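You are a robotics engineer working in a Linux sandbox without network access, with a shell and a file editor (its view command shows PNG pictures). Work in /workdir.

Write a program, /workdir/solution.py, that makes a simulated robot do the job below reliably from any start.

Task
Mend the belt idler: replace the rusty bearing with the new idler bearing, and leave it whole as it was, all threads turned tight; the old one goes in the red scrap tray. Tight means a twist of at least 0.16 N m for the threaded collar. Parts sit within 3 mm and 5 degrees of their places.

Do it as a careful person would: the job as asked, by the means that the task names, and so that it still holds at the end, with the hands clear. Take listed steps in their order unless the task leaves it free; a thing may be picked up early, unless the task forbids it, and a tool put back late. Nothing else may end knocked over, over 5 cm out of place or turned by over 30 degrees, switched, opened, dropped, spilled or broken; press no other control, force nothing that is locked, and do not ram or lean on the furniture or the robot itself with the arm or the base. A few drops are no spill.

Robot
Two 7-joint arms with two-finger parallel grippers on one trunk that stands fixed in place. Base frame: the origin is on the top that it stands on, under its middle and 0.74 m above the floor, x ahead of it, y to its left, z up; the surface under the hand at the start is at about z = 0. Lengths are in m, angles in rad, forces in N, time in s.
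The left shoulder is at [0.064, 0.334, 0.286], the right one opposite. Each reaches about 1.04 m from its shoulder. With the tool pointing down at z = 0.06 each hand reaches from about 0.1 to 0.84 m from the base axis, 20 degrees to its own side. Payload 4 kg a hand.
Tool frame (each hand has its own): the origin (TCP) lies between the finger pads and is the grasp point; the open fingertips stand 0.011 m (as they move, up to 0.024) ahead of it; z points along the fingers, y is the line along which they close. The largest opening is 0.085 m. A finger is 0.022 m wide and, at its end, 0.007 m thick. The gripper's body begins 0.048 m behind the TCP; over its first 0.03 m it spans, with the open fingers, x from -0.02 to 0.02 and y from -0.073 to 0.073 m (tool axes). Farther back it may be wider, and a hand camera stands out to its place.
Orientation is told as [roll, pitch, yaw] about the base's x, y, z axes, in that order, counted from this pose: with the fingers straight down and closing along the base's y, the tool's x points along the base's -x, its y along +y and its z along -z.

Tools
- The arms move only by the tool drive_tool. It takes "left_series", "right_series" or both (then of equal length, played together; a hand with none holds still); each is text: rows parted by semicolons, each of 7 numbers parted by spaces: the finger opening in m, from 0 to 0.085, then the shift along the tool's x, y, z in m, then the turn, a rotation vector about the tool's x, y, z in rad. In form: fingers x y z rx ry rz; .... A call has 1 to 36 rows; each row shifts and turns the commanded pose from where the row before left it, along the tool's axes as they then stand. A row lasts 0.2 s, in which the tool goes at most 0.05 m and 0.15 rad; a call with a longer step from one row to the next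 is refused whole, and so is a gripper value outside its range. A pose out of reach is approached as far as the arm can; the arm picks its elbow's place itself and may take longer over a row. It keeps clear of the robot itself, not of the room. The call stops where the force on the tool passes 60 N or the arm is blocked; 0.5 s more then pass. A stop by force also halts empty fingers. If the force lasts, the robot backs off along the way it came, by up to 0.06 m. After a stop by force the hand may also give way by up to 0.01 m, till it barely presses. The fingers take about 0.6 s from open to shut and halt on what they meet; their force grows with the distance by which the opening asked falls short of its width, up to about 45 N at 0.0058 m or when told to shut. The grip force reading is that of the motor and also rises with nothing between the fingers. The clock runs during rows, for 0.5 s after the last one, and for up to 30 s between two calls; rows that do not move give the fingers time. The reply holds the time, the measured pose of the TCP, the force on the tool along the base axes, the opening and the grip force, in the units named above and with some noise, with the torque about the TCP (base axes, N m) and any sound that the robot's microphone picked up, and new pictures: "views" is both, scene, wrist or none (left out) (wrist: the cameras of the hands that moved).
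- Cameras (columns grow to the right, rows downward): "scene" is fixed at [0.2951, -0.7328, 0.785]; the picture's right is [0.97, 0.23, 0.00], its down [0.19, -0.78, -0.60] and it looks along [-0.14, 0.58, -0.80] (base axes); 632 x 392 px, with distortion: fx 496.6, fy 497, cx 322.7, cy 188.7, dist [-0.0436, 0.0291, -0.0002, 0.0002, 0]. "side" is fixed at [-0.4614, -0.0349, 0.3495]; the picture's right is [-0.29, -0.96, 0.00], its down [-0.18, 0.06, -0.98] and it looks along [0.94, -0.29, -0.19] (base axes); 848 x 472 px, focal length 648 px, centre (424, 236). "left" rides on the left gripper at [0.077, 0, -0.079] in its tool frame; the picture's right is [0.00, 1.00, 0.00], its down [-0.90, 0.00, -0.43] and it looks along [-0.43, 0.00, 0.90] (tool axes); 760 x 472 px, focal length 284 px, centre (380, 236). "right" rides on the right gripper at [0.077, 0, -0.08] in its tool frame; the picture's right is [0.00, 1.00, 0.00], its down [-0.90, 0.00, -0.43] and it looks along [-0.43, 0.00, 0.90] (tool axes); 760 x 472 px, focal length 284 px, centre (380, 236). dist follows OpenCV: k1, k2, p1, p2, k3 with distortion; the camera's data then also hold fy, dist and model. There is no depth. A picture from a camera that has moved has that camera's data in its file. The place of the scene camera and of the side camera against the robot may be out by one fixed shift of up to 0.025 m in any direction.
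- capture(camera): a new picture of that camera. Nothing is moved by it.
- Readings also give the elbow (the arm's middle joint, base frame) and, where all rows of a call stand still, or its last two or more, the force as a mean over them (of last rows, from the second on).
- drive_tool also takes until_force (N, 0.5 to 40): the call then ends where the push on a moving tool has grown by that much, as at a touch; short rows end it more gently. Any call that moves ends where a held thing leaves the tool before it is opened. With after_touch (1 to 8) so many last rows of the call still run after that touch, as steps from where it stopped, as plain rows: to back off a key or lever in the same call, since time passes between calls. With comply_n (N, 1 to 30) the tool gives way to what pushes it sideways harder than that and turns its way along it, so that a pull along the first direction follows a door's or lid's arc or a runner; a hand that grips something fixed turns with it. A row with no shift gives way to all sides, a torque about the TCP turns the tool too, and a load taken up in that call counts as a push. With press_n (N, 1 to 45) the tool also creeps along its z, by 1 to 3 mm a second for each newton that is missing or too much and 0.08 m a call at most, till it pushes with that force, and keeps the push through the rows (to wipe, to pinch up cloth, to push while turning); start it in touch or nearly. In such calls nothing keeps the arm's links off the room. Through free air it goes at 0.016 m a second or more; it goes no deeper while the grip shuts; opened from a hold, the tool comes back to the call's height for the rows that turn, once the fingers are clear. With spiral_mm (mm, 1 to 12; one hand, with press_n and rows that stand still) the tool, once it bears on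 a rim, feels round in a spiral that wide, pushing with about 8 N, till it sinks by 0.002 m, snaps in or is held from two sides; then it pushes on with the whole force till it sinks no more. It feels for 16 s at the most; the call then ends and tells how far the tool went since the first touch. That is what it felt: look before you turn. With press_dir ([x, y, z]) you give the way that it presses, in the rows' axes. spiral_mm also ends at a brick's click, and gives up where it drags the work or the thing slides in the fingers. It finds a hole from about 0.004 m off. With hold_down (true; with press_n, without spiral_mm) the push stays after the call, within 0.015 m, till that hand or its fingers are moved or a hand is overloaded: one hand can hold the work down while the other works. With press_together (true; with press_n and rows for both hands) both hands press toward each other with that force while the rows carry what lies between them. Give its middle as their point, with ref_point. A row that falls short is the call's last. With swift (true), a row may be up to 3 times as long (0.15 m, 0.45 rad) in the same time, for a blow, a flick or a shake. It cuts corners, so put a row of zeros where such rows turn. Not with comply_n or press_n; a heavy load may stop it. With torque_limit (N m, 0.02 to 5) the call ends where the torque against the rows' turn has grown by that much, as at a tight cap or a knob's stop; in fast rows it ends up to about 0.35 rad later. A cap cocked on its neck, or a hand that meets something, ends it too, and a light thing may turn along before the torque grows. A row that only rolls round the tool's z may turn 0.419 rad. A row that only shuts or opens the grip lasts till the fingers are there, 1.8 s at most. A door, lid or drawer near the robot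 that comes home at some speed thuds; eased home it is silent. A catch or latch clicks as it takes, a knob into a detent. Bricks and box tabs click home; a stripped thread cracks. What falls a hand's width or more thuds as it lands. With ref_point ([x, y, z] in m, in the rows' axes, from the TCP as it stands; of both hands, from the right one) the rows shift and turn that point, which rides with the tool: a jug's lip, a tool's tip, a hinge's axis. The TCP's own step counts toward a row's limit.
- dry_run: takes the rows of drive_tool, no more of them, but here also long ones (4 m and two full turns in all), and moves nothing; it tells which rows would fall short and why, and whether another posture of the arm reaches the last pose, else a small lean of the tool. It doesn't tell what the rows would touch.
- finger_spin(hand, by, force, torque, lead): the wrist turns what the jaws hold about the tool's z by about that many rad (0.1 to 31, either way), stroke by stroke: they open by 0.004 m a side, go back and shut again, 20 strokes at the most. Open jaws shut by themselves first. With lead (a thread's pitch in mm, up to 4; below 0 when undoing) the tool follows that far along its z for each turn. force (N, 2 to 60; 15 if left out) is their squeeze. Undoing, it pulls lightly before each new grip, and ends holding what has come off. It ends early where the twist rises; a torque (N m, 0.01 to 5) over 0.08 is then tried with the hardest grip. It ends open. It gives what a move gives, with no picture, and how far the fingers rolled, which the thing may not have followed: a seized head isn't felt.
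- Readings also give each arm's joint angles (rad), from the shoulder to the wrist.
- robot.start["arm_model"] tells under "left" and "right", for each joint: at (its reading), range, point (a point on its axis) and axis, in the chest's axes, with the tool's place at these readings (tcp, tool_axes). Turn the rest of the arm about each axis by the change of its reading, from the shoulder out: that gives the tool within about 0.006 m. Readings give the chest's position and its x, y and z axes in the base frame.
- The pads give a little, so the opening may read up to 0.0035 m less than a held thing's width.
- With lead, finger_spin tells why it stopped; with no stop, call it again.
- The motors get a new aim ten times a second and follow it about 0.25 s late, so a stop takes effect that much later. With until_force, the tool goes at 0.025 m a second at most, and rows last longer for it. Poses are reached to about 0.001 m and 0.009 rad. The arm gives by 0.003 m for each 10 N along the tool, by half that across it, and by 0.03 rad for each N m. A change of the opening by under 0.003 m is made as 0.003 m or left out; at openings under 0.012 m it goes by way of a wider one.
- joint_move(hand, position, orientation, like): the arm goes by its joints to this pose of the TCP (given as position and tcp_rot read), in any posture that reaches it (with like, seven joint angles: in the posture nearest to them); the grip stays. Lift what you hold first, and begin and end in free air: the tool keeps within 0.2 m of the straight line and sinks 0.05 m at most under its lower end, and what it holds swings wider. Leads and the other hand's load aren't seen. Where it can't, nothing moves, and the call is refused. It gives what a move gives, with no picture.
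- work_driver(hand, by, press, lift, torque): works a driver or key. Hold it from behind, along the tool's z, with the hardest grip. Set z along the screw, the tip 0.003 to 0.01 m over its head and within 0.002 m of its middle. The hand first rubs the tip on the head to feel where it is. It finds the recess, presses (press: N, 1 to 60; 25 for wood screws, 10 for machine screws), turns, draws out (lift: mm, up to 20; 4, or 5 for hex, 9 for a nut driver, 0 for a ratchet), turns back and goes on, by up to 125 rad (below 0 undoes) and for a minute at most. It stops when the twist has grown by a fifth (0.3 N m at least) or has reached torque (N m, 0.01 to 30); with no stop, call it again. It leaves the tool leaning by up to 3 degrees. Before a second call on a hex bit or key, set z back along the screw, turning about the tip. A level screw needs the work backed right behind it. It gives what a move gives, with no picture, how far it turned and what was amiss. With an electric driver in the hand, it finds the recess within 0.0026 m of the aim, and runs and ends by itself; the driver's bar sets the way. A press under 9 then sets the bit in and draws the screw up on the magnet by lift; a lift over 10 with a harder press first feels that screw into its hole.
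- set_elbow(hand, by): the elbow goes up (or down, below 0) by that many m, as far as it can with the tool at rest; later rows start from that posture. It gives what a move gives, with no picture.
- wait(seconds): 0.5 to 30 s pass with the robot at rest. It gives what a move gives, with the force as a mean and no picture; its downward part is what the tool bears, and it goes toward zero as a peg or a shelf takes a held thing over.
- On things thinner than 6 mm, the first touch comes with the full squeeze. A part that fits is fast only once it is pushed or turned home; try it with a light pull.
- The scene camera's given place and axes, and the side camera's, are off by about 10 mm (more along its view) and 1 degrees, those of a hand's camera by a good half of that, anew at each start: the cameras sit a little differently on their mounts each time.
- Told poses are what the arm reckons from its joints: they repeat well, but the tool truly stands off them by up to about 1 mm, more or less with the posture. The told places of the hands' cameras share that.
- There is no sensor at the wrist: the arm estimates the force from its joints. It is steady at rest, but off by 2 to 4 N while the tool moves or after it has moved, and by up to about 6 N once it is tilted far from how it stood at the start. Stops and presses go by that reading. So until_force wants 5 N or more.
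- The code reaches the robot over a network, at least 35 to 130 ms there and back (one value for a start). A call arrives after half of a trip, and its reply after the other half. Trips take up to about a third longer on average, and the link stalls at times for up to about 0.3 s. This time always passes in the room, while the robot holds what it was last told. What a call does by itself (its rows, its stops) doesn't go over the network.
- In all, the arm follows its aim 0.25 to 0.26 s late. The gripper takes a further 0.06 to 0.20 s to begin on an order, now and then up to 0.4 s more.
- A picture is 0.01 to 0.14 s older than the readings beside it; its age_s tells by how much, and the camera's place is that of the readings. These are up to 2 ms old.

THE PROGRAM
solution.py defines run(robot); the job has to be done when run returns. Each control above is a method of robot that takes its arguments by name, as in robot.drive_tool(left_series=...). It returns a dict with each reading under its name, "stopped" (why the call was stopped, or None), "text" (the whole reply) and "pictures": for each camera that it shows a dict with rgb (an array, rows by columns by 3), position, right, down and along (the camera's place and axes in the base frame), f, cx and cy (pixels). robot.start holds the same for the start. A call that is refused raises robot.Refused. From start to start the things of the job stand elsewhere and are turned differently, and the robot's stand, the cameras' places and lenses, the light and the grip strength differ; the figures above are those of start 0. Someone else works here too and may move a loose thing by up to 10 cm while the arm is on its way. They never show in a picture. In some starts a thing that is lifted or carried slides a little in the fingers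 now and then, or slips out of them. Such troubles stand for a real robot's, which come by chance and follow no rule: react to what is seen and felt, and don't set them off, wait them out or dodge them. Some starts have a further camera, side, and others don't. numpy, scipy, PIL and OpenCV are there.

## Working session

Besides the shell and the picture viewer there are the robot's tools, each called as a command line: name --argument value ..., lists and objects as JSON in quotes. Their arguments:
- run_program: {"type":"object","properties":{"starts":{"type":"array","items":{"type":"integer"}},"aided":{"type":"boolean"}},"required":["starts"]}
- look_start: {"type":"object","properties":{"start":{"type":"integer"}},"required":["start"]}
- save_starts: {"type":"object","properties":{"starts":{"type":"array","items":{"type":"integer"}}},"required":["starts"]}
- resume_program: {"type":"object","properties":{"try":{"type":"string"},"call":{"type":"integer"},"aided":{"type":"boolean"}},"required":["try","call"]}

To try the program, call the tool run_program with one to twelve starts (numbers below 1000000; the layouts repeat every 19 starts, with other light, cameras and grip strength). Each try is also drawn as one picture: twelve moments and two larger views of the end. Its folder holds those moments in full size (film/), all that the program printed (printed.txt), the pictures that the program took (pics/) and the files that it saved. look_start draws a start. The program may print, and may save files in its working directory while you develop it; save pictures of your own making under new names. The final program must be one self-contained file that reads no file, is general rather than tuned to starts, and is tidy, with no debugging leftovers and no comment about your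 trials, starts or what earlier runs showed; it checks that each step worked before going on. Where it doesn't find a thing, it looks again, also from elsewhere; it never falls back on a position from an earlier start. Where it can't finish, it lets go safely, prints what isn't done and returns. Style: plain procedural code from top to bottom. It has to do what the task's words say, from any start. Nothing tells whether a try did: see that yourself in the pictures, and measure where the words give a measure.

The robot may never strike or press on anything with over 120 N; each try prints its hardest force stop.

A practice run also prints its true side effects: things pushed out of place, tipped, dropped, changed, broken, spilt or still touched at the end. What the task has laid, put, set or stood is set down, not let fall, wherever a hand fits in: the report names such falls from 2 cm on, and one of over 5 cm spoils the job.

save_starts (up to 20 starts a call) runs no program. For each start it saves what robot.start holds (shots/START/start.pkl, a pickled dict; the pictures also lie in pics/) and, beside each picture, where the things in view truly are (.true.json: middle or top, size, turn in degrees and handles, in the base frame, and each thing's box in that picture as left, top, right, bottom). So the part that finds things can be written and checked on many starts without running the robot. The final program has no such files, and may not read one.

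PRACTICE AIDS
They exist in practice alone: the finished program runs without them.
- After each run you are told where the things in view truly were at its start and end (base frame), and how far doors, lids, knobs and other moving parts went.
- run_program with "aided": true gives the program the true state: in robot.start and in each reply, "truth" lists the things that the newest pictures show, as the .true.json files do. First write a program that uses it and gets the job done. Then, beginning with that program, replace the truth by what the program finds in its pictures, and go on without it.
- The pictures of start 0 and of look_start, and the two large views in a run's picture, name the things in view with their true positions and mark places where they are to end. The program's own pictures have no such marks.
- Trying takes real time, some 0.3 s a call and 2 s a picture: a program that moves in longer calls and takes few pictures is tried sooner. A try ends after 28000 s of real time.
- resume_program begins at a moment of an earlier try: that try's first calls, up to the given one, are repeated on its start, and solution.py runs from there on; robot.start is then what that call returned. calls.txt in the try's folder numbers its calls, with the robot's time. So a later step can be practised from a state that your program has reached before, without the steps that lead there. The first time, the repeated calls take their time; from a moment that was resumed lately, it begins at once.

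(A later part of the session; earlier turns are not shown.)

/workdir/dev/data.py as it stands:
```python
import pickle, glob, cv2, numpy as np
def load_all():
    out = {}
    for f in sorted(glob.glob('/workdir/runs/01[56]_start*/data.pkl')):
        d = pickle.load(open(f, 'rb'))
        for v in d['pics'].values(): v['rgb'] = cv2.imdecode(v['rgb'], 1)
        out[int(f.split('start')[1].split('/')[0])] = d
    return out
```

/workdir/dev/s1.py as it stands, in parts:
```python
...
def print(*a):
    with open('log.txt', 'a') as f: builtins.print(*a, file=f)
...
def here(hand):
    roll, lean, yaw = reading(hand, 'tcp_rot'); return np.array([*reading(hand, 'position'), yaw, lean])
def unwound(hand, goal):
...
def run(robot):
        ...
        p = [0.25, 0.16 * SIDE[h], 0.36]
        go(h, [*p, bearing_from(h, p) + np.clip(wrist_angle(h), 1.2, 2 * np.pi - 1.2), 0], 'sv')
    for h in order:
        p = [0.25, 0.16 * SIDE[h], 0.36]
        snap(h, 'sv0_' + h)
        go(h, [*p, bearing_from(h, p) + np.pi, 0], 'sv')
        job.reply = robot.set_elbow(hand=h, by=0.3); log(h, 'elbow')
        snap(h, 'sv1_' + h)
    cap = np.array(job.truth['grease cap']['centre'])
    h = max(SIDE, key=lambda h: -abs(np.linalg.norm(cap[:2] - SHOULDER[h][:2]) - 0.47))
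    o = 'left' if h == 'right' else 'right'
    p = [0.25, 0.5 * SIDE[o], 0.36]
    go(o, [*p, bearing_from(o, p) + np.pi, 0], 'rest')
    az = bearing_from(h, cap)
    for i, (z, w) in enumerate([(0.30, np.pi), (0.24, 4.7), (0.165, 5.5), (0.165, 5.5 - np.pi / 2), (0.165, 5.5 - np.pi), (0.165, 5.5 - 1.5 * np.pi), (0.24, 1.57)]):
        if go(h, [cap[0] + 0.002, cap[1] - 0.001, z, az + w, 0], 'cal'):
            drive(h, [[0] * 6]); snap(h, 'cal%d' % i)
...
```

View /workdir/view/m1.png

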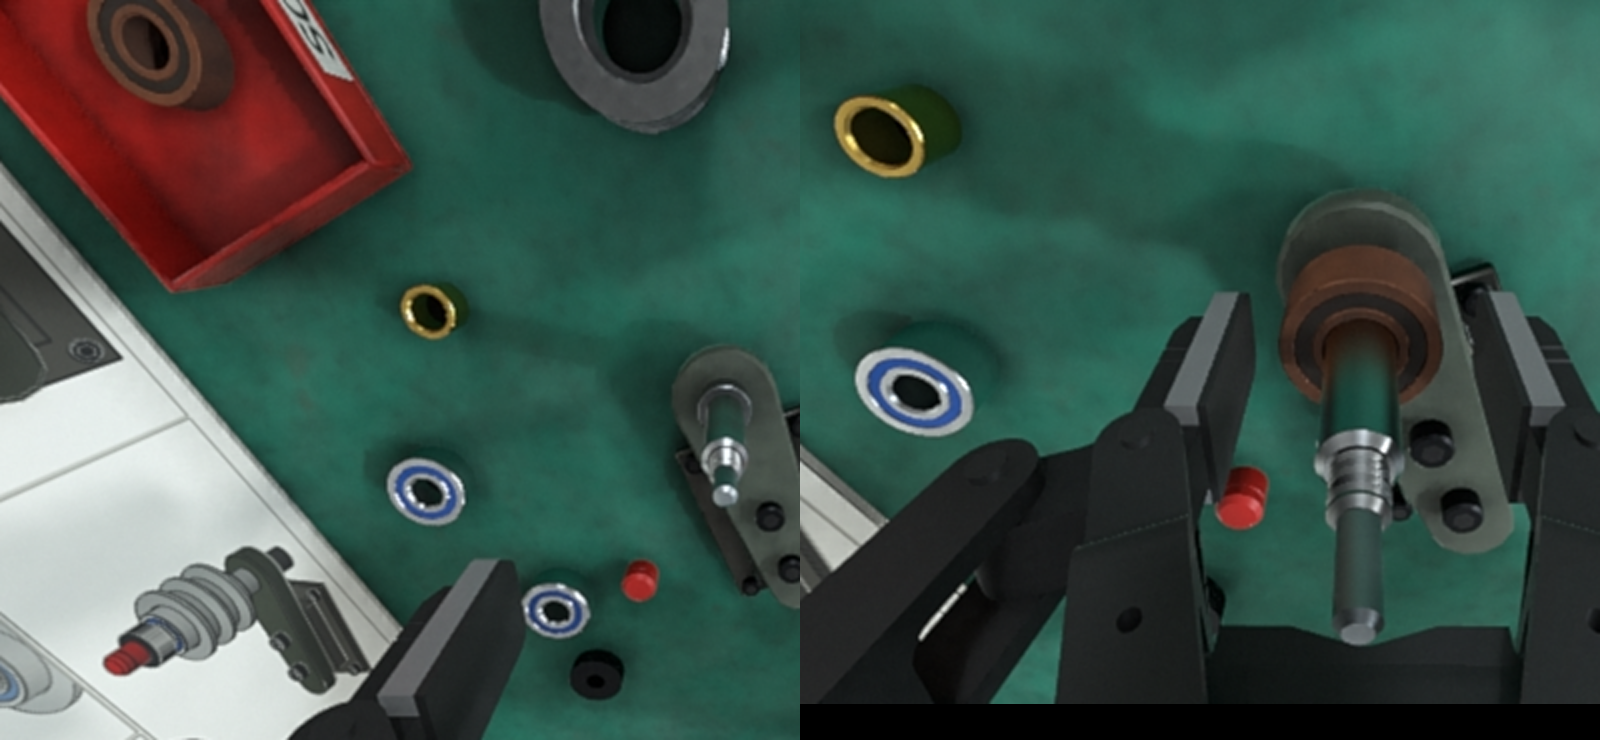

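```bash
mkdir -p /workdir/src; cd /workdir; cat > src/a_head.py <<'E'
"""Mend the belt idler: strip the shaft, scrap the rusty bearing, and build it up with the new one.

A pose is [x, y, z, yaw, lean] of the TCP; lean tips the tool about the line on which the fingers close.
"""
from collections import namedtuple
from types import SimpleNamespace

import cv2
import numpy as np
from scipy import ndimage, optimize
from scipy.spatial.transform import Rotation

# seat: height of the underside on the shaft. face: inner and outer radius of the coloured ring that is searched
# for, and its height. edges: outlines as (radius, lower z, upper z, side on which the channel is higher).
Thing = namedtuple('Thing', 'name radius height seat colour face channel edges')
SEAL = ((0.0145, 0.016, 0.016, 1), (0.0100, 0.016, 0.016, -1))
CAP = Thing('grease cap', 0.0085, 0.015, 0.103, 'red', (0, 0.0085, 0.007), (1, -1, 0), ((0.0085, 0, 0.0138, 1),))
COLLAR = Thing('threaded collar', 0.015, 0.014, 0.088, 'black', (0, 0.015, 0.007), (0, -1, 0), ((0.015, 0, 0.014, 1),))
UPPER = Thing('upper bearing', 0.0175, 0.016, 0.072, 'blue', (0.0105, 0.014, 0.016), (-1, 0, 1), SEAL)
PULLEY = Thing('pulley', 0.029, 0.032, 0.048, 'grey', (0.020, 0.029, 0.032), (1, -1, 0), ((0.029, 0, 0.032, 1),))
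SPACER = Thing('spacer', 0.0105, 0.016, 0.056, 'gold', (0.0075, 0.0105, 0.016), (1, 0, 0),
               ((0.0105, 0.016, 0.016, 1), (0.0075, 0.016, 0.016, -1)))
RUSTY = Thing('rusty bearing', 0.0175, 0.016, 0.040, 'brown', (0, 0.0175, 0.008), (1, -1, 0), ((0.0175, 0, 0.016, 1),))
NEW = UPPER._replace(name='new bearing', seat=0.040)
TRAY = Thing('scrap tray', 0.050, 0.028, None, 'red', (0, 0.050, 0.022), None, ())
TRAY_EXTRA = 0.015      # its half length less its half width
TRAY_FLOOR = 0.004
SHAFT = ((0.021, 0.037), (0.0072, 0.087), (0.0045, 0.112))      # radius and top of its steps

SIDE = {'left': 1, 'right': -1}
SHOULDER = {hand: np.array([0.064, 0.334 * side, 0.286]) for hand, side in SIDE.items()}
DOWN = np.diag([-1.0, 1.0, -1.0])
TIP = 0.0245            # fingertips ahead of the TCP
GRIP = 0.0262           # TCP above the underside of a gripped part
HOVER = 0.040           # from the last look to the grip
LEANS = (0.0, 0.2, -0.2, 0.35, -0.35, 0.5)
TRIES = 6

CELL = 0.004
GRID = np.stack(np.meshgrid(np.arange(-0.3, 0.76, CELL), np.arange(-0.8, 0.8, CELL), indexing='ij'), -1)
LEVELS = np.array([0.004, 0.012, 0.02, 0.03, 0.04, 0.05, 0.07, 0.09, 0.12, 0.15, 0.18, 0.21, 0.24, 0.27])
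MARGINS = (0.004, 0.008, 0.016, 0.028)

job = SimpleNamespace()


class Stuck(Exception):
    """The job cannot go on."""


E
cat > src/b_vision.py <<'E'
# ---------------------------------------------------------------- pictures

def make_view(camera, picture):
    """A picture with its camera's data and its colour classes."""
    rgb = cv2.GaussianBlur(picture['rgb'].astype(np.float32), (0, 0), 0.7)
    r, g, b = rgb.transpose(2, 0, 1)
    warm, cool, light = (r - g) / (r + g + 8), (b - g) / (b + g + 8), rgb.max(2)
    green = (warm < -0.15) & (cool < 0.04) & (cool > -0.25)
    bench_light = np.median(light[green]) if green.any() else 80
    black = (light < 0.5 * bench_light) & (abs(warm) < 0.15)
    colours = {'green': green, 'black': black, 'red': warm > 0.36,
               'floor': (warm > 0.08) & (warm < 0.36) & (cool > -0.07),
               'brown': (warm > 0.08) & (warm < 0.38) & (cool < -0.06),
               'gold': (warm > -0.02) & (warm < 0.2) & (cool < -0.14),
               'blue': (cool > 0.08) & (b > 1.25 * r),
               'grey': (abs(warm) < 0.1) & (abs(cool) < 0.1) & ~black}
    return SimpleNamespace(camera=camera, rgb=rgb, colours=colours, lens=picture,
                           place=np.array(picture['position']),
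                           frame=np.array([picture['right'], picture['down'], picture['along']]).T)


def mounted(view, mount=None):
    """The camera's place and axes, corrected by the shift and turn found for its mount."""
    mount = job.mount.get(view.camera, np.zeros(6)) if mount is None else mount
    return view.place + view.frame @ mount[:3], view.frame @ Rotation.from_rotvec(mount[3:]).as_matrix()


def project(view, points, mount=None):
    """Column, row and depth of points given in the base frame."""
    place, frame = mounted(view, mount)
    local = (points - place) @ frame
    depth = np.maximum(local[..., 2], 1e-3)
    x, y = local[..., 0] / depth, local[..., 1] / depth
    k1, k2 = view.lens.get('dist', (0, 0))[:2]
    rr = np.minimum(x * x + y * y, 3)
    scale = 1 + k1 * rr + k2 * rr * rr
    lens = view.lens
    return lens['cx'] + lens['f'] * x * scale, lens['cy'] + lens.get('fy', lens['f']) * y * scale, depth


def sample(view, image, points):
    """The image's values at points in the base frame; 0 outside the picture."""
    u, v, _ = project(view, points)
    return ndimage.map_coordinates(image, [v - 0.5, u - 0.5], output=np.float32, order=1)


def at_height(xy, z):
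    return np.concatenate([xy, np.broadcast_to(z, np.shape(xy)[:-1])[..., None]], -1)


def spread(offsets, turn=None):
    """Distance from a thing's middle, measured so that its outline lies at its radius."""
    if turn is None:
        return np.linalg.norm(offsets, axis=-1)
    along, across = offsets @ [np.cos(turn), np.sin(turn)], offsets @ [-np.sin(turn), np.cos(turn)]
    return np.maximum(abs(along) - TRAY_EXTRA, abs(across))


def square(half, step):
    ticks = np.arange(-round(half / step), round(half / step) + 1) * step
    return np.stack(np.meshgrid(ticks, ticks, indexing='ij'), -1)


def blobs(view, thing, centre, span, base=0.0):
    """Places near centre where the thing's colour has its shape: [(score, xy, turn, bench around it)]."""
    inner, outer, rise = thing.face
    step = 0.003 if thing is TRAY else max(0.001, span / 300)
    plane = square(span + outer + 0.02, step) + centre
    points = at_height(plane, base + rise)
    own, green = (sample(view, view.colours[c].astype(np.float32), points) for c in (thing.colour, 'green'))
    stencil = square(outer + 0.035, step)

    def mean(image, where):
        return cv2.filter2D(image, -1, where.astype(np.float32) / where.sum(), borderType=cv2.BORDER_CONSTANT)

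    turns = np.arange(0, np.pi, np.pi / 18) if thing is TRAY else [None]
    scores = []
    for turn in turns:
        r = spread(stencil, turn)
        rim = (r > outer + 0.002) & (r < outer + 0.009)
        scores.append(mean(own - green, (r >= inner) & (r <= outer)) - mean(own, rim))
    score, best = np.max(scores, 0), np.argmax(scores, 0)
    peak = (score == ndimage.maximum_filter(score, int(2 * outer / step))) & (score > 0.3)
    found = []
    for cell in sorted(zip(*np.nonzero(peak & (spread(plane - centre) <= span))), key=lambda c: -score[c])[:8]:
        turn = turns[best[cell]]
        r = spread(plane - plane[cell], turn) - thing.radius
        found.append((score[cell], plane[cell], turn, green[(r > 0.004) & (r < 0.016)].mean()))
    return found


def fit_edges(view, thing, xy, base=0.0):
    """Fit the thing's outlines to the picture: its middle, and the share of the outlines that is seen."""
    channel = view.rgb @ np.float32(thing.channel)
    eye = mounted(view)[0]
    pixel = np.linalg.norm(eye - [*xy, base]) / view.lens['f']
    angle = np.linspace(0, 2 * np.pi, 48, endpoint=False)
    normal = np.tile(np.stack([np.cos(angle), np.sin(angle)], 1), (len(thing.edges), 1))
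    radius, low, high, side = np.repeat(thing.edges, len(angle), 0).T
    design = np.column_stack([normal, side])
    for reach in (0.004, 0.0025, 0.0015):
        out = np.linspace(-1, 1, 41) * max(reach, 2.5 * pixel)
        z = base + np.where(normal @ (eye[:2] - xy) > radius, low, high)
        points = at_height(xy + normal[:, None] * (radius[:, None] + out)[..., None], z[:, None])
        slope = -side[:, None] * ndimage.gaussian_filter1d(sample(view, channel, points),
                                                          0.6 * pixel / (out[1] - out[0]), order=1, mode='nearest')
        strength = slope.max(1) * pixel / (out[1] - out[0])
        crest = np.maximum(slope - 0.7 * slope.max(1, keepdims=True), 0) + 1e-9
        offset = crest @ out / crest.sum(1)
        clear = (strength > 2) & (strength > 0.25 * np.median(strength))
        if clear.sum() < 12:
            return xy, 0.0
        shift = optimize.least_squares(lambda s: np.append((design @ s - offset)[clear], s[2]), np.zeros(3),
                                       loss='cauchy', f_scale=0.5 * pixel).x
        xy = xy + shift[:2]
    on_line = abs(design @ shift - offset) < max(0.0006, 0.8 * pixel)
    return xy, np.mean(clear & on_line) * (abs(shift[2]) < max(0.0012, pixel))


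E
cat > dev/t1.py <<'E'
import sys; sys.path.insert(0,'/workdir/dev')
exec(open('/workdir/src/a_head.py').read()+open('/workdir/src/b_vision.py').read())
from data import *
import time
D=load_all()
job.mount={}
for s,d in D.items():
    cap=np.array(d['truth']['grease cap']['centre'])[:2]
    out=[]
    for k,p in d['pics'].items():
        if not k.startswith(('sv','start_sc')): continue
        v=make_view(p['hand'],p)
        for sc,xy,turn,gr in blobs(v,CAP,np.array([.25,0]),.55,CAP.seat):
            ang=np.linspace(0,6.28,40); ring=xy+.06*np.stack([np.cos(ang),np.sin(ang)],1)
            g=sample(v,v.colours['green'].astype(np.float32),at_height(ring,CAP.seat)).mean()
            xy2,sup=fit_edges(v,CAP,xy,CAP.seat)
            e=np.linalg.norm(xy-cap)
            if sc>.4 and (g>.15 or e<.035): out.append('%s%s e%.0f s%.2f g%.2f f%.2f'%('' if e<.035 else 'FALSE ',k[2:5].replace('art','sc'),e*1000,sc,g,sup))
    print(s,' | '.join(out))
E
time python3 dev/t1.py
```

```text
19 sc e35 s0.77 g0.43 f1.00 | FALSE sc e182 s0.67 g0.18 f0.00 | FALSE sc e154 s0.52 g0.62 f0.00 | FALSE sc e47 s0.51 g0.38 f0.58 | FALSE sc e80 s0.50 g0.30 f0.48 | FALSE sc e164 s0.43 g0.68 f0.56 | FALSE 0_l e126 s0.63 g0.25 f0.00 | FALSE 0_l e154 s0.58 g0.30 f0.00 | FALSE 0_l e81 s0.52 g0.20 f0.00 | FALSE 0_l e136 s0.52 g0.68 f0.00 | FALSE 0_l e191 s0.51 g0.45 f0.48 | FALSE 0_l e100 s0.46 g0.20 f0.25 | 0_r e10 s0.91 g0.61 f1.00 | FALSE 0_r e121 s0.52 g0.40 f0.00 | FALSE 0_r e55 s0.52 g0.45 f0.00 | FALSE 0_r e113 s0.52 g0.70 f0.46 | FALSE 0_r e74 s0.47 g0.40 f0.00 | FALSE 0_r e195 s0.47 g0.45 f0.00 | 1_r e7 s0.89 g0.78 f1.00 | FALSE 1_r e138 s0.53 g0.68 f0.00 | FALSE 1_r e153 s0.52 g0.45 f0.00 | FALSE 1_r e77 s0.52 g0.45 f0.00 | FALSE 1_r e101 s0.52 g0.40 f0.00
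20 FALSE sc e48 s0.76 g0.65 f1.00 | FALSE sc e236 s0.62 g0.20 f0.00 | FALSE sc e412 s0.59 g0.32 f0.42 | FALSE sc e295 s0.51 g0.43 f0.52 | FALSE sc e330 s0.47 g0.65 f0.00 | FALSE 0_r e248 s0.56 g0.42 f0.00 | FALSE 0_r e247 s0.56 g0.40 f0.00 | FALSE 0_r e317 s0.54 g0.70 f0.00 | FALSE 0_r e233 s0.53 g0.70 f0.00 | FALSE 0_r e242 s0.53 g0.28 f0.00 | FALSE 0_r e324 s0.53 g0.40 f0.00 | 1_r e7 s0.86 g0.61 f1.00 | FALSE 1_r e311 s0.53 g0.52 f0.46 | FALSE 1_r e230 s0.53 g0.65 f0.00 | FALSE 1_r e226 s0.52 g0.70 f0.50 | FALSE 1_r e310 s0.48 g0.70 f0.54 | 0_l e2 s0.88 g0.89 f1.00 | FALSE 0_l e144 s0.52 g0.70 f0.54 | FALSE 0_l e246 s0.52 g0.47 f0.52 | FALSE 0_l e176 s0.50 g0.60 f0.27 | FALSE 0_l e148 s0.49 g0.65 f0.00 | FALSE 0_l e243 s0.48 g0.67 f0.54 | 1_l e2 s0.90 g0.82 f1.00 | FALSE 1_l e275 s0.54 g0.32 f0.42 | FALSE 1_l e176 s0.54 g0.50 f0.00 | FALSE 1_l e185 s0.44 g0.65 f0.44 | FALSE 1_l e272 s0.41 g0.22 f0.00 | FALSE 1_l e227 s0.40 g0.20 f0.00
21 sc e24 s0.69 g0.85 f1.00 | sc e13 s0.67 g0.75 f1.00 | FALSE sc e215 s0.51 g0.66 f0.00 | FALSE sc e338 s0.50 g0.68 f0.00 | FALSE sc e305 s0.49 g0.52 f0.00 | FALSE sc e233 s0.49 g0.26 f0.00 | FALSE sc e259 s0.49 g0.50 f0.00 | FALSE 0_r e238 s0.58 g0.30 f0.00 | FALSE 0_r e281 s0.52 g0.70 f0.00 | FALSE 0_r e302 s0.52 g0.70 f0.00 | FALSE 0_r e199 s0.51 g0.50 f0.00 | FALSE 0_r e220 s0.42 g0.22 f0.00 | FALSE 1_r e216 s0.54 g0.51 f0.44 | FALSE 1_r e280 s0.53 g0.70 f0.00 | FALSE 1_r e294 s0.51 g0.68 f0.00 | FALSE 1_r e195 s0.50 g0.70 f0.00 | 0_l e5 s0.89 g0.84 f1.00 | FALSE 0_l e114 s0.54 g0.70 f0.48 | FALSE 0_l e215 s0.52 g0.65 f0.50 | FALSE 0_l e203 s0.47 g0.68 f0.54 | FALSE 0_l e136 s0.47 g0.48 f0.65 | 1_l e6 s0.94 g0.75 f1.00 | FALSE 1_l e151 s0.55 g0.70 f0.44 | FALSE 1_l e173 s0.52 g0.52 f0.00 | FALSE 1_l e252 s0.52 g0.40 f0.42 | FALSE 1_l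 e236 s0.48 g0.25 f0.00
22 FALSE sc e45 s0.78 g0.81 f1.00 | FALSE sc e54 s0.53 g0.72 f0.71 | FALSE sc e182 s0.52 g0.24 f0.00 | FALSE sc e81 s0.50 g0.32 f0.00 | FALSE sc e173 s0.49 g0.66 f0.00 | FALSE 0_r e321 s0.54 g0.70 f0.00 | FALSE 0_r e235 s0.54 g0.60 f0.00 | FALSE 0_r e327 s0.52 g0.38 f0.00 | FALSE 0_r e316 s0.52 g0.42 f0.00 | FALSE 0_r e315 s0.52 g0.38 f0.00 | FALSE 0_r e241 s0.48 g0.22 f0.40 | FALSE 1_r e326 s0.54 g0.65 f0.00 | FALSE 1_r e240 s0.52 g0.70 f0.54 | FALSE 1_r e242 s0.52 g0.50 f0.00 | FALSE 1_r e326 s0.52 g0.70 f0.50 | 0_l e4 s0.91 g0.84 f1.00 | FALSE 0_l e153 s0.58 g0.73 f0.00 | FALSE 0_l e155 s0.57 g0.70 f0.48 | FALSE 0_l e191 s0.56 g0.48 f0.23 | FALSE 0_l e179 s0.56 g0.45 f0.00 | FALSE 0_l e211 s0.56 g0.42 f0.23 | 1_l e4 s0.93 g0.83 f1.00 | FALSE 1_l e189 s0.53 g0.70 f0.00 | FALSE 1_l e285 s0.51 g0.50 f0.44 | FALSE 1_l e197 s0.46 g0.49 f0.00 | FALSE 1_l e283 s0.42 g0.23 f0.00
23 sc e26 s0.76 g0.80 f1.00 | sc e34 s0.63 g0.68 f1.00 | FALSE sc e338 s0.61 g0.24 f0.00 | FALSE sc e280 s0.51 g0.68 f0.00 | FALSE sc e302 s0.50 g0.64 f0.00 | 0_r e2 s0.94 g0.85 f1.00 | 1_r e3 s0.90 g0.85 f1.00 | FALSE 1_r e160 s0.59 g0.70 f0.00 | FALSE 1_r e214 s0.55 g0.43 f0.31 | FALSE 1_r e161 s0.54 g0.65 f0.00 | FALSE 1_r e254 s0.50 g0.65 f0.46 | FALSE 1_r e254 s0.47 g0.68 f0.48 | FALSE 1_r e178 s0.47 g0.69 f0.81 | FALSE 1_r e182 s0.41 g0.65 f0.42
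24 sc e16 s0.82 g0.89 f1.00 | FALSE sc e99 s0.52 g0.70 f0.62 | FALSE sc e213 s0.52 g0.65 f0.00 | FALSE sc e220 s0.49 g0.64 f0.00 | FALSE sc e119 s0.48 g0.68 f0.60 | 0_r e4 s0.96 g0.78 f1.00 | 1_r e8 s0.94 g0.85 f1.00 | FALSE 1_r e197 s0.59 g0.52 f0.29 | FALSE 1_r e179 s0.57 g0.60 f0.31 | FALSE 1_r e157 s0.54 g0.65 f0.00 | FALSE 1_r e241 s0.51 g0.62 f0.46 | FALSE 1_r e154 s0.51 g0.70 f0.00 | FALSE 1_r e242 s0.48 g0.68 f0.48
25 sc e13 s0.82 g0.43 f1.00 | FALSE sc e227 s0.56 g0.25 f0.00 | FALSE sc e70 s0.52 g0.51 f0.62 | FALSE sc e151 s0.51 g0.38 f0.00 | FALSE sc e146 s0.50 g0.31 f0.00 | FALSE sc e59 s0.49 g0.50 f0.00 | 0_l e7 s0.90 g0.29 f1.00 | FALSE 0_l e103 s0.54 g0.63 f0.00 | FALSE 0_l e221 s0.54 g0.40 f0.00 | FALSE 0_l e151 s0.52 g0.34 f0.00 | FALSE 0_l e119 s0.52 g0.70 f0.38 | FALSE 0_l e44 s0.49 g0.35 f0.58 | 1_l e4 s0.86 g0.82 f1.00 | FALSE 1_l e80 s0.52 g0.30 f0.38 | FALSE 1_l e65 s0.52 g0.30 f0.00 | FALSE 1_l e127 s0.51 g0.40 f0.40 | FALSE 1_l e119 s0.51 g0.50 f0.00 | 0_r e3 s0.91 g0.50 f1.00 | FALSE 0_r e485 s0.57 g0.23 f0.44 | FALSE 0_r e227 s0.54 g0.39 f0.00 | FALSE 0_r e229 s0.54 g0.40 f0.00 | FALSE 0_r e228 s0.54 g0.33 f0.00 | FALSE 0_r e156 s0.52 g0.32 f0.00 | FALSE 0_r e61 s0.51 g0.53 f0.00 | FALSE 0_r e146 s0.50 g0.70 f0.00 | 1_r e8 s0.93 g0.82 f1.00 | FALSE 1_r e185 s0.53 g0.28 f0.00 | FALSE 1_r e166 s0.53 g0.70 f0.00 | FALSE 1_r e83 s0.52 g0.45 f0.00 | FALSE 1_r e116 s0.51 g0.40 f0.00 | FALSE 1_r e250 s0.45 g0.36 f0.00 | FALSE 1_r e251 s0.45 g0.39 f0.00 | FALSE 1_r e251 s0.45 g0.38 f0.00
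26 FALSE sc e47 s0.80 g0.78 f1.00 | FALSE sc e248 s0.57 g0.23 f0.00 | FALSE sc e189 s0.52 g0.60 f0.44 | FALSE sc e224 s0.46 g0.65 f0.00 | FALSE sc e288 s0.43 g0.68 f0.00 | 0_r e7 s0.95 g0.87 f1.00 | FALSE 0_r e76 s0.59 g0.43 f0.38 | FALSE 0_r e81 s0.56 g0.45 f0.42 | FALSE 0_r e65 s0.54 g0.50 f0.46 | 1_r e5 s0.92 g0.65 f1.00 | FALSE 1_r e63 s0.57 g0.52 f0.50 | FALSE 1_r e154 s0.51 g0.61 f0.50 | FALSE 1_r e145 s0.48 g0.68 f0.56 | FALSE 1_r e76 s0.47 g0.56 f0.00
27 sc e28 s0.72 g0.65 f1.00 | FALSE sc e183 s0.69 g0.20 f0.00 | FALSE sc e306 s0.67 g0.30 f0.00 | FALSE sc e292 s0.52 g0.35 f0.00 | FALSE 0_r e198 s0.55 g0.30 f0.00 | FALSE 0_r e176 s0.55 g0.68 f0.00 | FALSE 0_r e235 s0.52 g0.68 f0.00 | FALSE 0_r e163 s0.51 g0.69 f0.00 | FALSE 0_r e225 s0.51 g0.68 f0.00 | 1_r e6 s0.87 g0.82 f1.00 | FALSE 1_r e177 s0.53 g0.68 f0.00 | FALSE 1_r e243 s0.53 g0.69 f0.00 | FALSE 1_r e181 s0.52 g0.70 f0.00 | FALSE 1_r e237 s0.52 g0.68 f0.00 | 0_l e3 s0.93 g0.80 f1.00 | FALSE 0_l e113 s0.56 g0.28 f0.44 | FALSE 0_l e190 s0.56 g0.42 f0.00 | FALSE 0_l e190 s0.56 g0.41 f0.00 | FALSE 0_l e181 s0.52 g0.25 f0.35 | FALSE 0_l e117 s0.51 g0.72 f0.00 | FALSE 0_l e183 s0.51 g0.68 f0.00 | 1_l e5 s0.92 g0.84 f1.00 | FALSE 1_l e160 s0.61 g0.45 f0.00 | FALSE 1_l e133 s0.60 g0.40 f0.40 | FALSE 1_l e125 s0.48 g0.65 f0.00
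28 FALSE sc e39 s0.80 g0.85 f1.00 | FALSE sc e149 s0.51 g0.43 f0.50 | sc e26 s0.50 g0.58 f0.00 | FALSE sc e81 s0.45 g0.64 f0.50 | FALSE sc e129 s0.43 g0.28 f0.00 | FALSE 0_r e179 s0.54 g0.70 f0.00 | FALSE 0_r e128 s0.53 g0.70 f0.00 | FALSE 0_r e236 s0.52 g0.47 f0.00 | FALSE 0_r e200 s0.52 g0.28 f0.00 | FALSE 0_r e255 s0.52 g0.18 f0.00 | FALSE 0_r e257 s0.52 g0.22 f0.00 | FALSE 0_r e256 s0.52 g0.17 f0.00 | 1_r e21 s0.83 g0.76 f1.00 | FALSE 1_r e136 s0.54 g0.60 f0.40 | FALSE 1_r e245 s0.52 g0.47 f0.00 | FALSE 1_r e176 s0.51 g0.67 f0.00 | 0_l e6 s0.92 g0.80 f1.00 | FALSE 0_l e85 s0.54 g0.71 f0.00 | FALSE 0_l e235 s0.52 g0.20 f0.00 | FALSE 0_l e194 s0.51 g0.45 f0.46 | FALSE 0_l e124 s0.50 g0.49 f0.00 | FALSE 0_l e174 s0.49 g0.27 f0.00 | 1_l e5 s0.92 g0.84 f1.00 | FALSE 1_l e143 s0.67 g0.43 f0.54 | FALSE 1_l e140 s0.59 g0.45 f0.42 | FALSE 1_l e110 s0.54 g0.65 f0.00
29 sc e11 s0.81 g0.88 f1.00 | FALSE sc e88 s0.52 g0.68 f0.00 | FALSE sc e221 s0.51 g0.39 f0.50 | FALSE sc e184 s0.44 g0.65 f0.00 | FALSE sc e174 s0.43 g0.62 f0.00 | FALSE sc e145 s0.42 g0.45 f0.00 | FALSE 0_r e296 s0.56 g0.30 f0.00 | FALSE 0_r e294 s0.56 g0.26 f0.00 | FALSE 0_r e235 s0.55 g0.68 f0.00 | FALSE 0_r e153 s0.53 g0.68 f0.00 | FALSE 0_r e191 s0.52 g0.38 f0.00 | FALSE 0_r e260 s0.51 g0.38 f0.00 | 1_r e12 s0.89 g0.85 f1.00 | FALSE 1_r e183 s0.53 g0.68 f0.00 | FALSE 1_r e260 s0.52 g0.68 f0.00 | FALSE 1_r e224 s0.52 g0.29 f0.00 | FALSE 1_r e291 s0.51 g0.42 f0.00 | FALSE 1_r e325 s0.45 g0.32 f0.00 | FALSE 1_r e323 s0.45 g0.29 f0.00 | FALSE 1_r e326 s0.45 g0.32 f0.00 | 0_l e7 s0.88 g0.65 f1.00 | FALSE 0_l e270 s0.55 g0.29 f0.00 | FALSE 0_l e108 s0.54 g0.68 f0.00 | FALSE 0_l e224 s0.53 g0.38 f0.38 | FALSE 0_l e195 s0.52 g0.43 f0.00 | FALSE 0_l e156 s0.44 g0.39 f0.00 | 1_l e11 s0.88 g0.85 f1.00 | FALSE 1_l e140 s0.56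 g0.52 f0.44
30 FALSE sc e49 s0.76 g0.66 f1.00 | FALSE sc e170 s0.51 g0.25 f0.00 | FALSE sc e253 s0.50 g0.68 f0.48 | FALSE sc e253 s0.49 g0.65 f0.00 | 0_r e8 s0.88 g0.86 f1.00 | FALSE 0_r e178 s0.44 g0.43 f0.00 | FALSE 0_r e178 s0.44 g0.42 f0.00 | FALSE 0_r e179 s0.44 g0.43 f0.00 | FALSE 0_r e180 s0.44 g0.43 f0.00 | FALSE 0_r e182 s0.44 g0.43 f0.00 | 1_r e13 s0.83 g0.87 f1.00 | FALSE 1_r e117 s0.65 g0.65 f0.00 | FALSE 1_r e156 s0.53 g0.70 f0.00 | FALSE 1_r e187 s0.51 g0.66 f0.44 | FALSE 1_r e215 s0.51 g0.68 f0.00 | FALSE 1_r e140 s0.48 g0.60 f0.00 | FALSE 1_r e161 s0.45 g0.66 f0.00
31 sc e10 s0.69 g0.60 f1.00 | FALSE sc e269 s0.53 g0.33 f0.00 | FALSE sc e107 s0.52 g0.70 f0.00 | FALSE sc e118 s0.51 g0.67 f0.00 | FALSE sc e153 s0.50 g0.37 f0.00 | 0_l e9 s0.92 g0.25 f1.00 | FALSE 0_l e105 s0.52 g0.70 f0.00 | FALSE 0_l e100 s0.52 g0.68 f0.42 | FALSE 0_l e140 s0.50 g0.34 f0.00 | FALSE 0_l e37 s0.48 g0.32 f0.46 | FALSE 0_l e228 s0.44 g0.40 f0.00 | 1_l e3 s0.89 g0.88 f1.00 | FALSE 1_l e75 s0.65 g0.31 f0.00 | FALSE 1_l e129 s0.53 g0.55 f0.42 | FALSE 1_l e139 s0.52 g0.45 f0.48 | 0_r e4 s0.94 g0.62 f1.00 | FALSE 0_r e83 s0.53 g0.60 f0.00 | FALSE 0_r e92 s0.52 g0.70 f0.00 | FALSE 0_r e267 s0.52 g0.40 f0.00 | FALSE 0_r e269 s0.52 g0.40 f0.00 | FALSE 0_r e143 s0.52 g0.70 f0.00 | 1_r e7 s0.91 g0.74 f1.00 | FALSE 1_r e118 s0.53 g0.40 f0.00 | FALSE 1_r e91 s0.52 g0.59 f0.00 | FALSE 1_r e171 s0.52 g0.25 f0.00 | FALSE 1_r e153 s0.52 g0.68 f0.00 | FALSE 1_r e277 s0.40 g0.45 f0.00 | FALSE 1_r e278 s0.40 g0.44 f0.00 | FALSE 1_r e277 s0.40 g0.43 f0.00
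32 FALSE sc e42 s0.77 g0.67 f1.00 | FALSE sc e225 s0.52 g0.37 f0.50 | FALSE sc e258 s0.48 g0.38 f0.00 | FALSE sc e227 s0.46 g0.55 f0.00 | 0_r e4 s0.69 g0.48 f0.56 | FALSE 0_r e159 s0.53 g0.68 f0.00 | FALSE 0_r e183 s0.53 g0.41 f0.00 | FALSE 0_r e242 s0.52 g0.68 f0.00 | FALSE 0_r e258 s0.51 g0.56 f0.00 | FALSE 0_r e245 s0.48 g0.29 f0.00 | FALSE 0_r e244 s0.48 g0.26 f0.00 | 1_r e12 s0.92 g0.85 f1.00 | FALSE 1_r e178 s0.54 g0.68 f0.00 | FALSE 1_r e258 s0.51 g0.66 f0.00 | FALSE 1_r e281 s0.51 g0.57 f0.00 | FALSE 1_r e209 s0.50 g0.35 f0.00 | 0_l e9 s0.88 g0.68 f1.00 | FALSE 0_l e216 s0.54 g0.38 f0.00 | FALSE 0_l e238 s0.54 g0.28 f0.00 | FALSE 0_l e238 s0.54 g0.30 f0.00 | FALSE 0_l e118 s0.53 g0.70 f0.00 | FALSE 0_l e236 s0.52 g0.52 f0.00 | 1_l e3 s0.92 g0.75 f1.00 | FALSE 1_l e136 s0.81 g0.52 f0.00
33 sc e21 s0.75 g0.50 f1.00 | FALSE sc e164 s0.69 g0.31 f0.00 | FALSE sc e205 s0.58 g0.39 f0.40 | FALSE sc e247 s0.56 g0.40 f0.54 | FALSE sc e262 s0.44 g0.65 f0.67 | FALSE sc e253 s0.41 g0.63 f0.60 | 0_r e0 s0.91 g0.85 f1.00 | FALSE 0_r e216 s0.48 g0.20 f0.00 | FALSE 0_r e216 s0.48 g0.20 f0.00 | FALSE 0_r e218 s0.48 g0.18 f0.00 | FALSE 0_r e219 s0.48 g0.17 f0.00 | FALSE 0_r e220 s0.48 g0.17 f0.00 | 1_r e8 s0.87 g0.85 f1.00 | FALSE 1_r e163 s0.62 g0.70 f0.50 | FALSE 1_r e264 s0.51 g0.56 f0.46 | FALSE 1_r e223 s0.50 g0.40 f0.35 | FALSE 1_r e168 s0.50 g0.65 f0.00 | FALSE 1_r e204 s0.49 g0.54 f0.29 | FALSE 1_r e263 s0.45 g0.66 f0.48 | FALSE 1_r e185 s0.43 g0.63 f0.44
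34 sc e18 s0.71 g0.84 f1.00 | sc e17 s0.70 g0.87 f1.00 | FALSE sc e273 s0.58 g0.50 f0.54 | FALSE sc e236 s0.52 g0.35 f0.00 | FALSE sc e279 s0.44 g0.62 f0.62 | FALSE sc e274 s0.44 g0.62 f0.62 | 0_r e14 s0.85 g0.85 f1.00 | FALSE 0_r e276 s0.45 g0.43 f0.00 | FALSE 0_r e276 s0.45 g0.43 f0.00 | FALSE 0_r e276 s0.45 g0.43 f0.00 | FALSE 0_r e276 s0.45 g0.40 f0.00 | FALSE 0_r e278 s0.45 g0.43 f0.00 | 1_r e14 s0.91 g0.70 f1.00 | FALSE 1_r e184 s0.51 g0.70 f0.00 | FALSE 1_r e282 s0.49 g0.66 f0.48 | FALSE 1_r e194 s0.47 g0.65 f0.00 | FALSE 1_r e278 s0.47 g0.68 f0.52
35 FALSE sc e43 s0.67 g0.59 f1.00 | FALSE sc e167 s0.53 g0.35 f0.00 | FALSE sc e59 s0.51 g0.41 f0.00 | FALSE sc e90 s0.50 g0.66 f0.48 | FALSE sc e102 s0.45 g0.62 f0.00 | 0_r e7 s0.82 g0.55 f0.62 | FALSE 0_r e225 s0.58 g0.31 f0.00 | FALSE 0_r e228 s0.58 g0.33 f0.00 | FALSE 0_r e127 s0.54 g0.68 f0.00 | FALSE 0_r e214 s0.53 g0.68 f0.00 | FALSE 0_r e139 s0.51 g0.70 f0.00 | 1_r e3 s0.86 g0.82 f1.00 | FALSE 1_r e209 s0.53 g0.65 f0.00 | FALSE 1_r e146 s0.53 g0.70 f0.00 | FALSE 1_r e125 s0.52 g0.65 f0.00 | FALSE 1_r e225 s0.52 g0.70 f0.00 | 0_l e8 s0.92 g0.60 f1.00 | FALSE 0_l e210 s0.55 g0.40 f0.00 | FALSE 0_l e70 s0.52 g0.26 f0.00 | FALSE 0_l e174 s0.52 g0.68 f0.00 | FALSE 0_l e90 s0.52 g0.70 f0.00 | FALSE 0_l e163 s0.48 g0.20 f0.35 | 1_l e5 s0.90 g0.78 f1.00 | FALSE 1_l e156 s0.60 g0.32 f0.31 | FALSE 1_l e122 s0.54 g0.43 f0.46 | FALSE 1_l e87 s0.51 g0.60 f0.44 | FALSE 1_l e135 s0.43 g0.35 f0.50
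36 sc e9 s0.76 g0.82 f1.00 | FALSE sc e240 s0.57 g0.36 f0.00 | FALSE sc e84 s0.52 g0.63 f0.00 | FALSE sc e217 s0.51 g0.52 f0.48 | FALSE sc e189 s0.46 g0.63 f0.00 | FALSE sc e131 s0.42 g0.50 f0.00 | 0_r e7 s0.59 g0.55 f0.54 | FALSE 0_r e258 s0.57 g0.32 f0.00 | FALSE 0_r e257 s0.57 g0.30 f0.00 | FALSE 0_r e151 s0.54 g0.65 f0.00 | FALSE 0_r e232 s0.53 g0.68 f0.00 | FALSE 0_r e183 s0.52 g0.40 f0.00 | 1_r e2 s0.88 g0.85 f1.00 | FALSE 1_r e200 s0.53 g0.27 f0.00 | FALSE 1_r e267 s0.52 g0.57 f0.00 | FALSE 1_r e162 s0.52 g0.67 f0.00 | FALSE 1_r e238 s0.52 g0.68 f0.00 | 0_l e10 s0.89 g0.77 f1.00 | FALSE 0_l e250 s0.57 g0.36 f0.00 | FALSE 0_l e110 s0.53 g0.69 f0.00 | FALSE 0_l e227 s0.52 g0.50 f0.40 | FALSE 0_l e196 s0.50 g0.60 f0.00 | FALSE 0_l e158 s0.48 g0.45 f0.00 | 1_l e10 s0.91 g0.85 f1.00 | FALSE 1_l e138 s0.60 g0.52 f0.38 | FALSE 1_l e135 s0.57 g0.52 f0.50 | FALSE 1_l e129 s0.54 g0.57 f0.00
37 FALSE sc e51 s0.77 g0.67 f1.00 | FALSE sc e348 s0.76 g0.35 f0.00 | FALSE sc e344 s0.70 g0.35 f0.00 | FALSE sc e431 s0.60 g0.25 f0.00 | FALSE sc e334 s0.53 g0.69 f0.00 | FALSE sc e412 s0.53 g0.60 f0.56 | FALSE sc e294 s0.52 g0.65 f0.50 | FALSE 0_l e242 s0.54 g0.70 f0.00 | FALSE 0_l e311 s0.54 g0.29 f0.42 | FALSE 0_l e321 s0.54 g0.70 f0.00 | FALSE 0_l e226 s0.47 g0.20 f0.00 | 1_l e18 s0.79 g0.65 f1.00 | FALSE 1_l e110 s0.61 g0.25 f0.00 | FALSE 1_l e261 s0.57 g0.70 f0.00 | FALSE 1_l e335 s0.54 g0.68 f0.00 | FALSE 1_l e235 s0.53 g0.65 f0.00 | FALSE 1_l e316 s0.52 g0.50 f0.00 | FALSE 0_r e112 s0.75 g0.25 f0.00 | 0_r e13 s0.68 g0.47 f1.00 | 0_r e3 s0.67 g0.66 f1.00 | FALSE 0_r e185 s0.53 g0.70 f0.00 | FALSE 0_r e253 s0.53 g0.43 f0.00 | FALSE 0_r e269 s0.48 g0.65 f0.62 | FALSE 1_r e103 s0.76 g0.25 f0.00 | 1_r e8 s0.70 g0.70 f1.00 | 1_r e8 s0.69 g0.45 f1.00 | FALSE 1_r e268 s0.55 g0.32 f0.00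 | FALSE 1_r e207 s0.55 g0.55 f0.00 | FALSE 1_r e180 s0.43 g0.65 f0.48 | FALSE 1_r e278 s0.42 g0.20 f0.00
real	0m33.221s
user	0m28.983s
sys	0m2.876s
```

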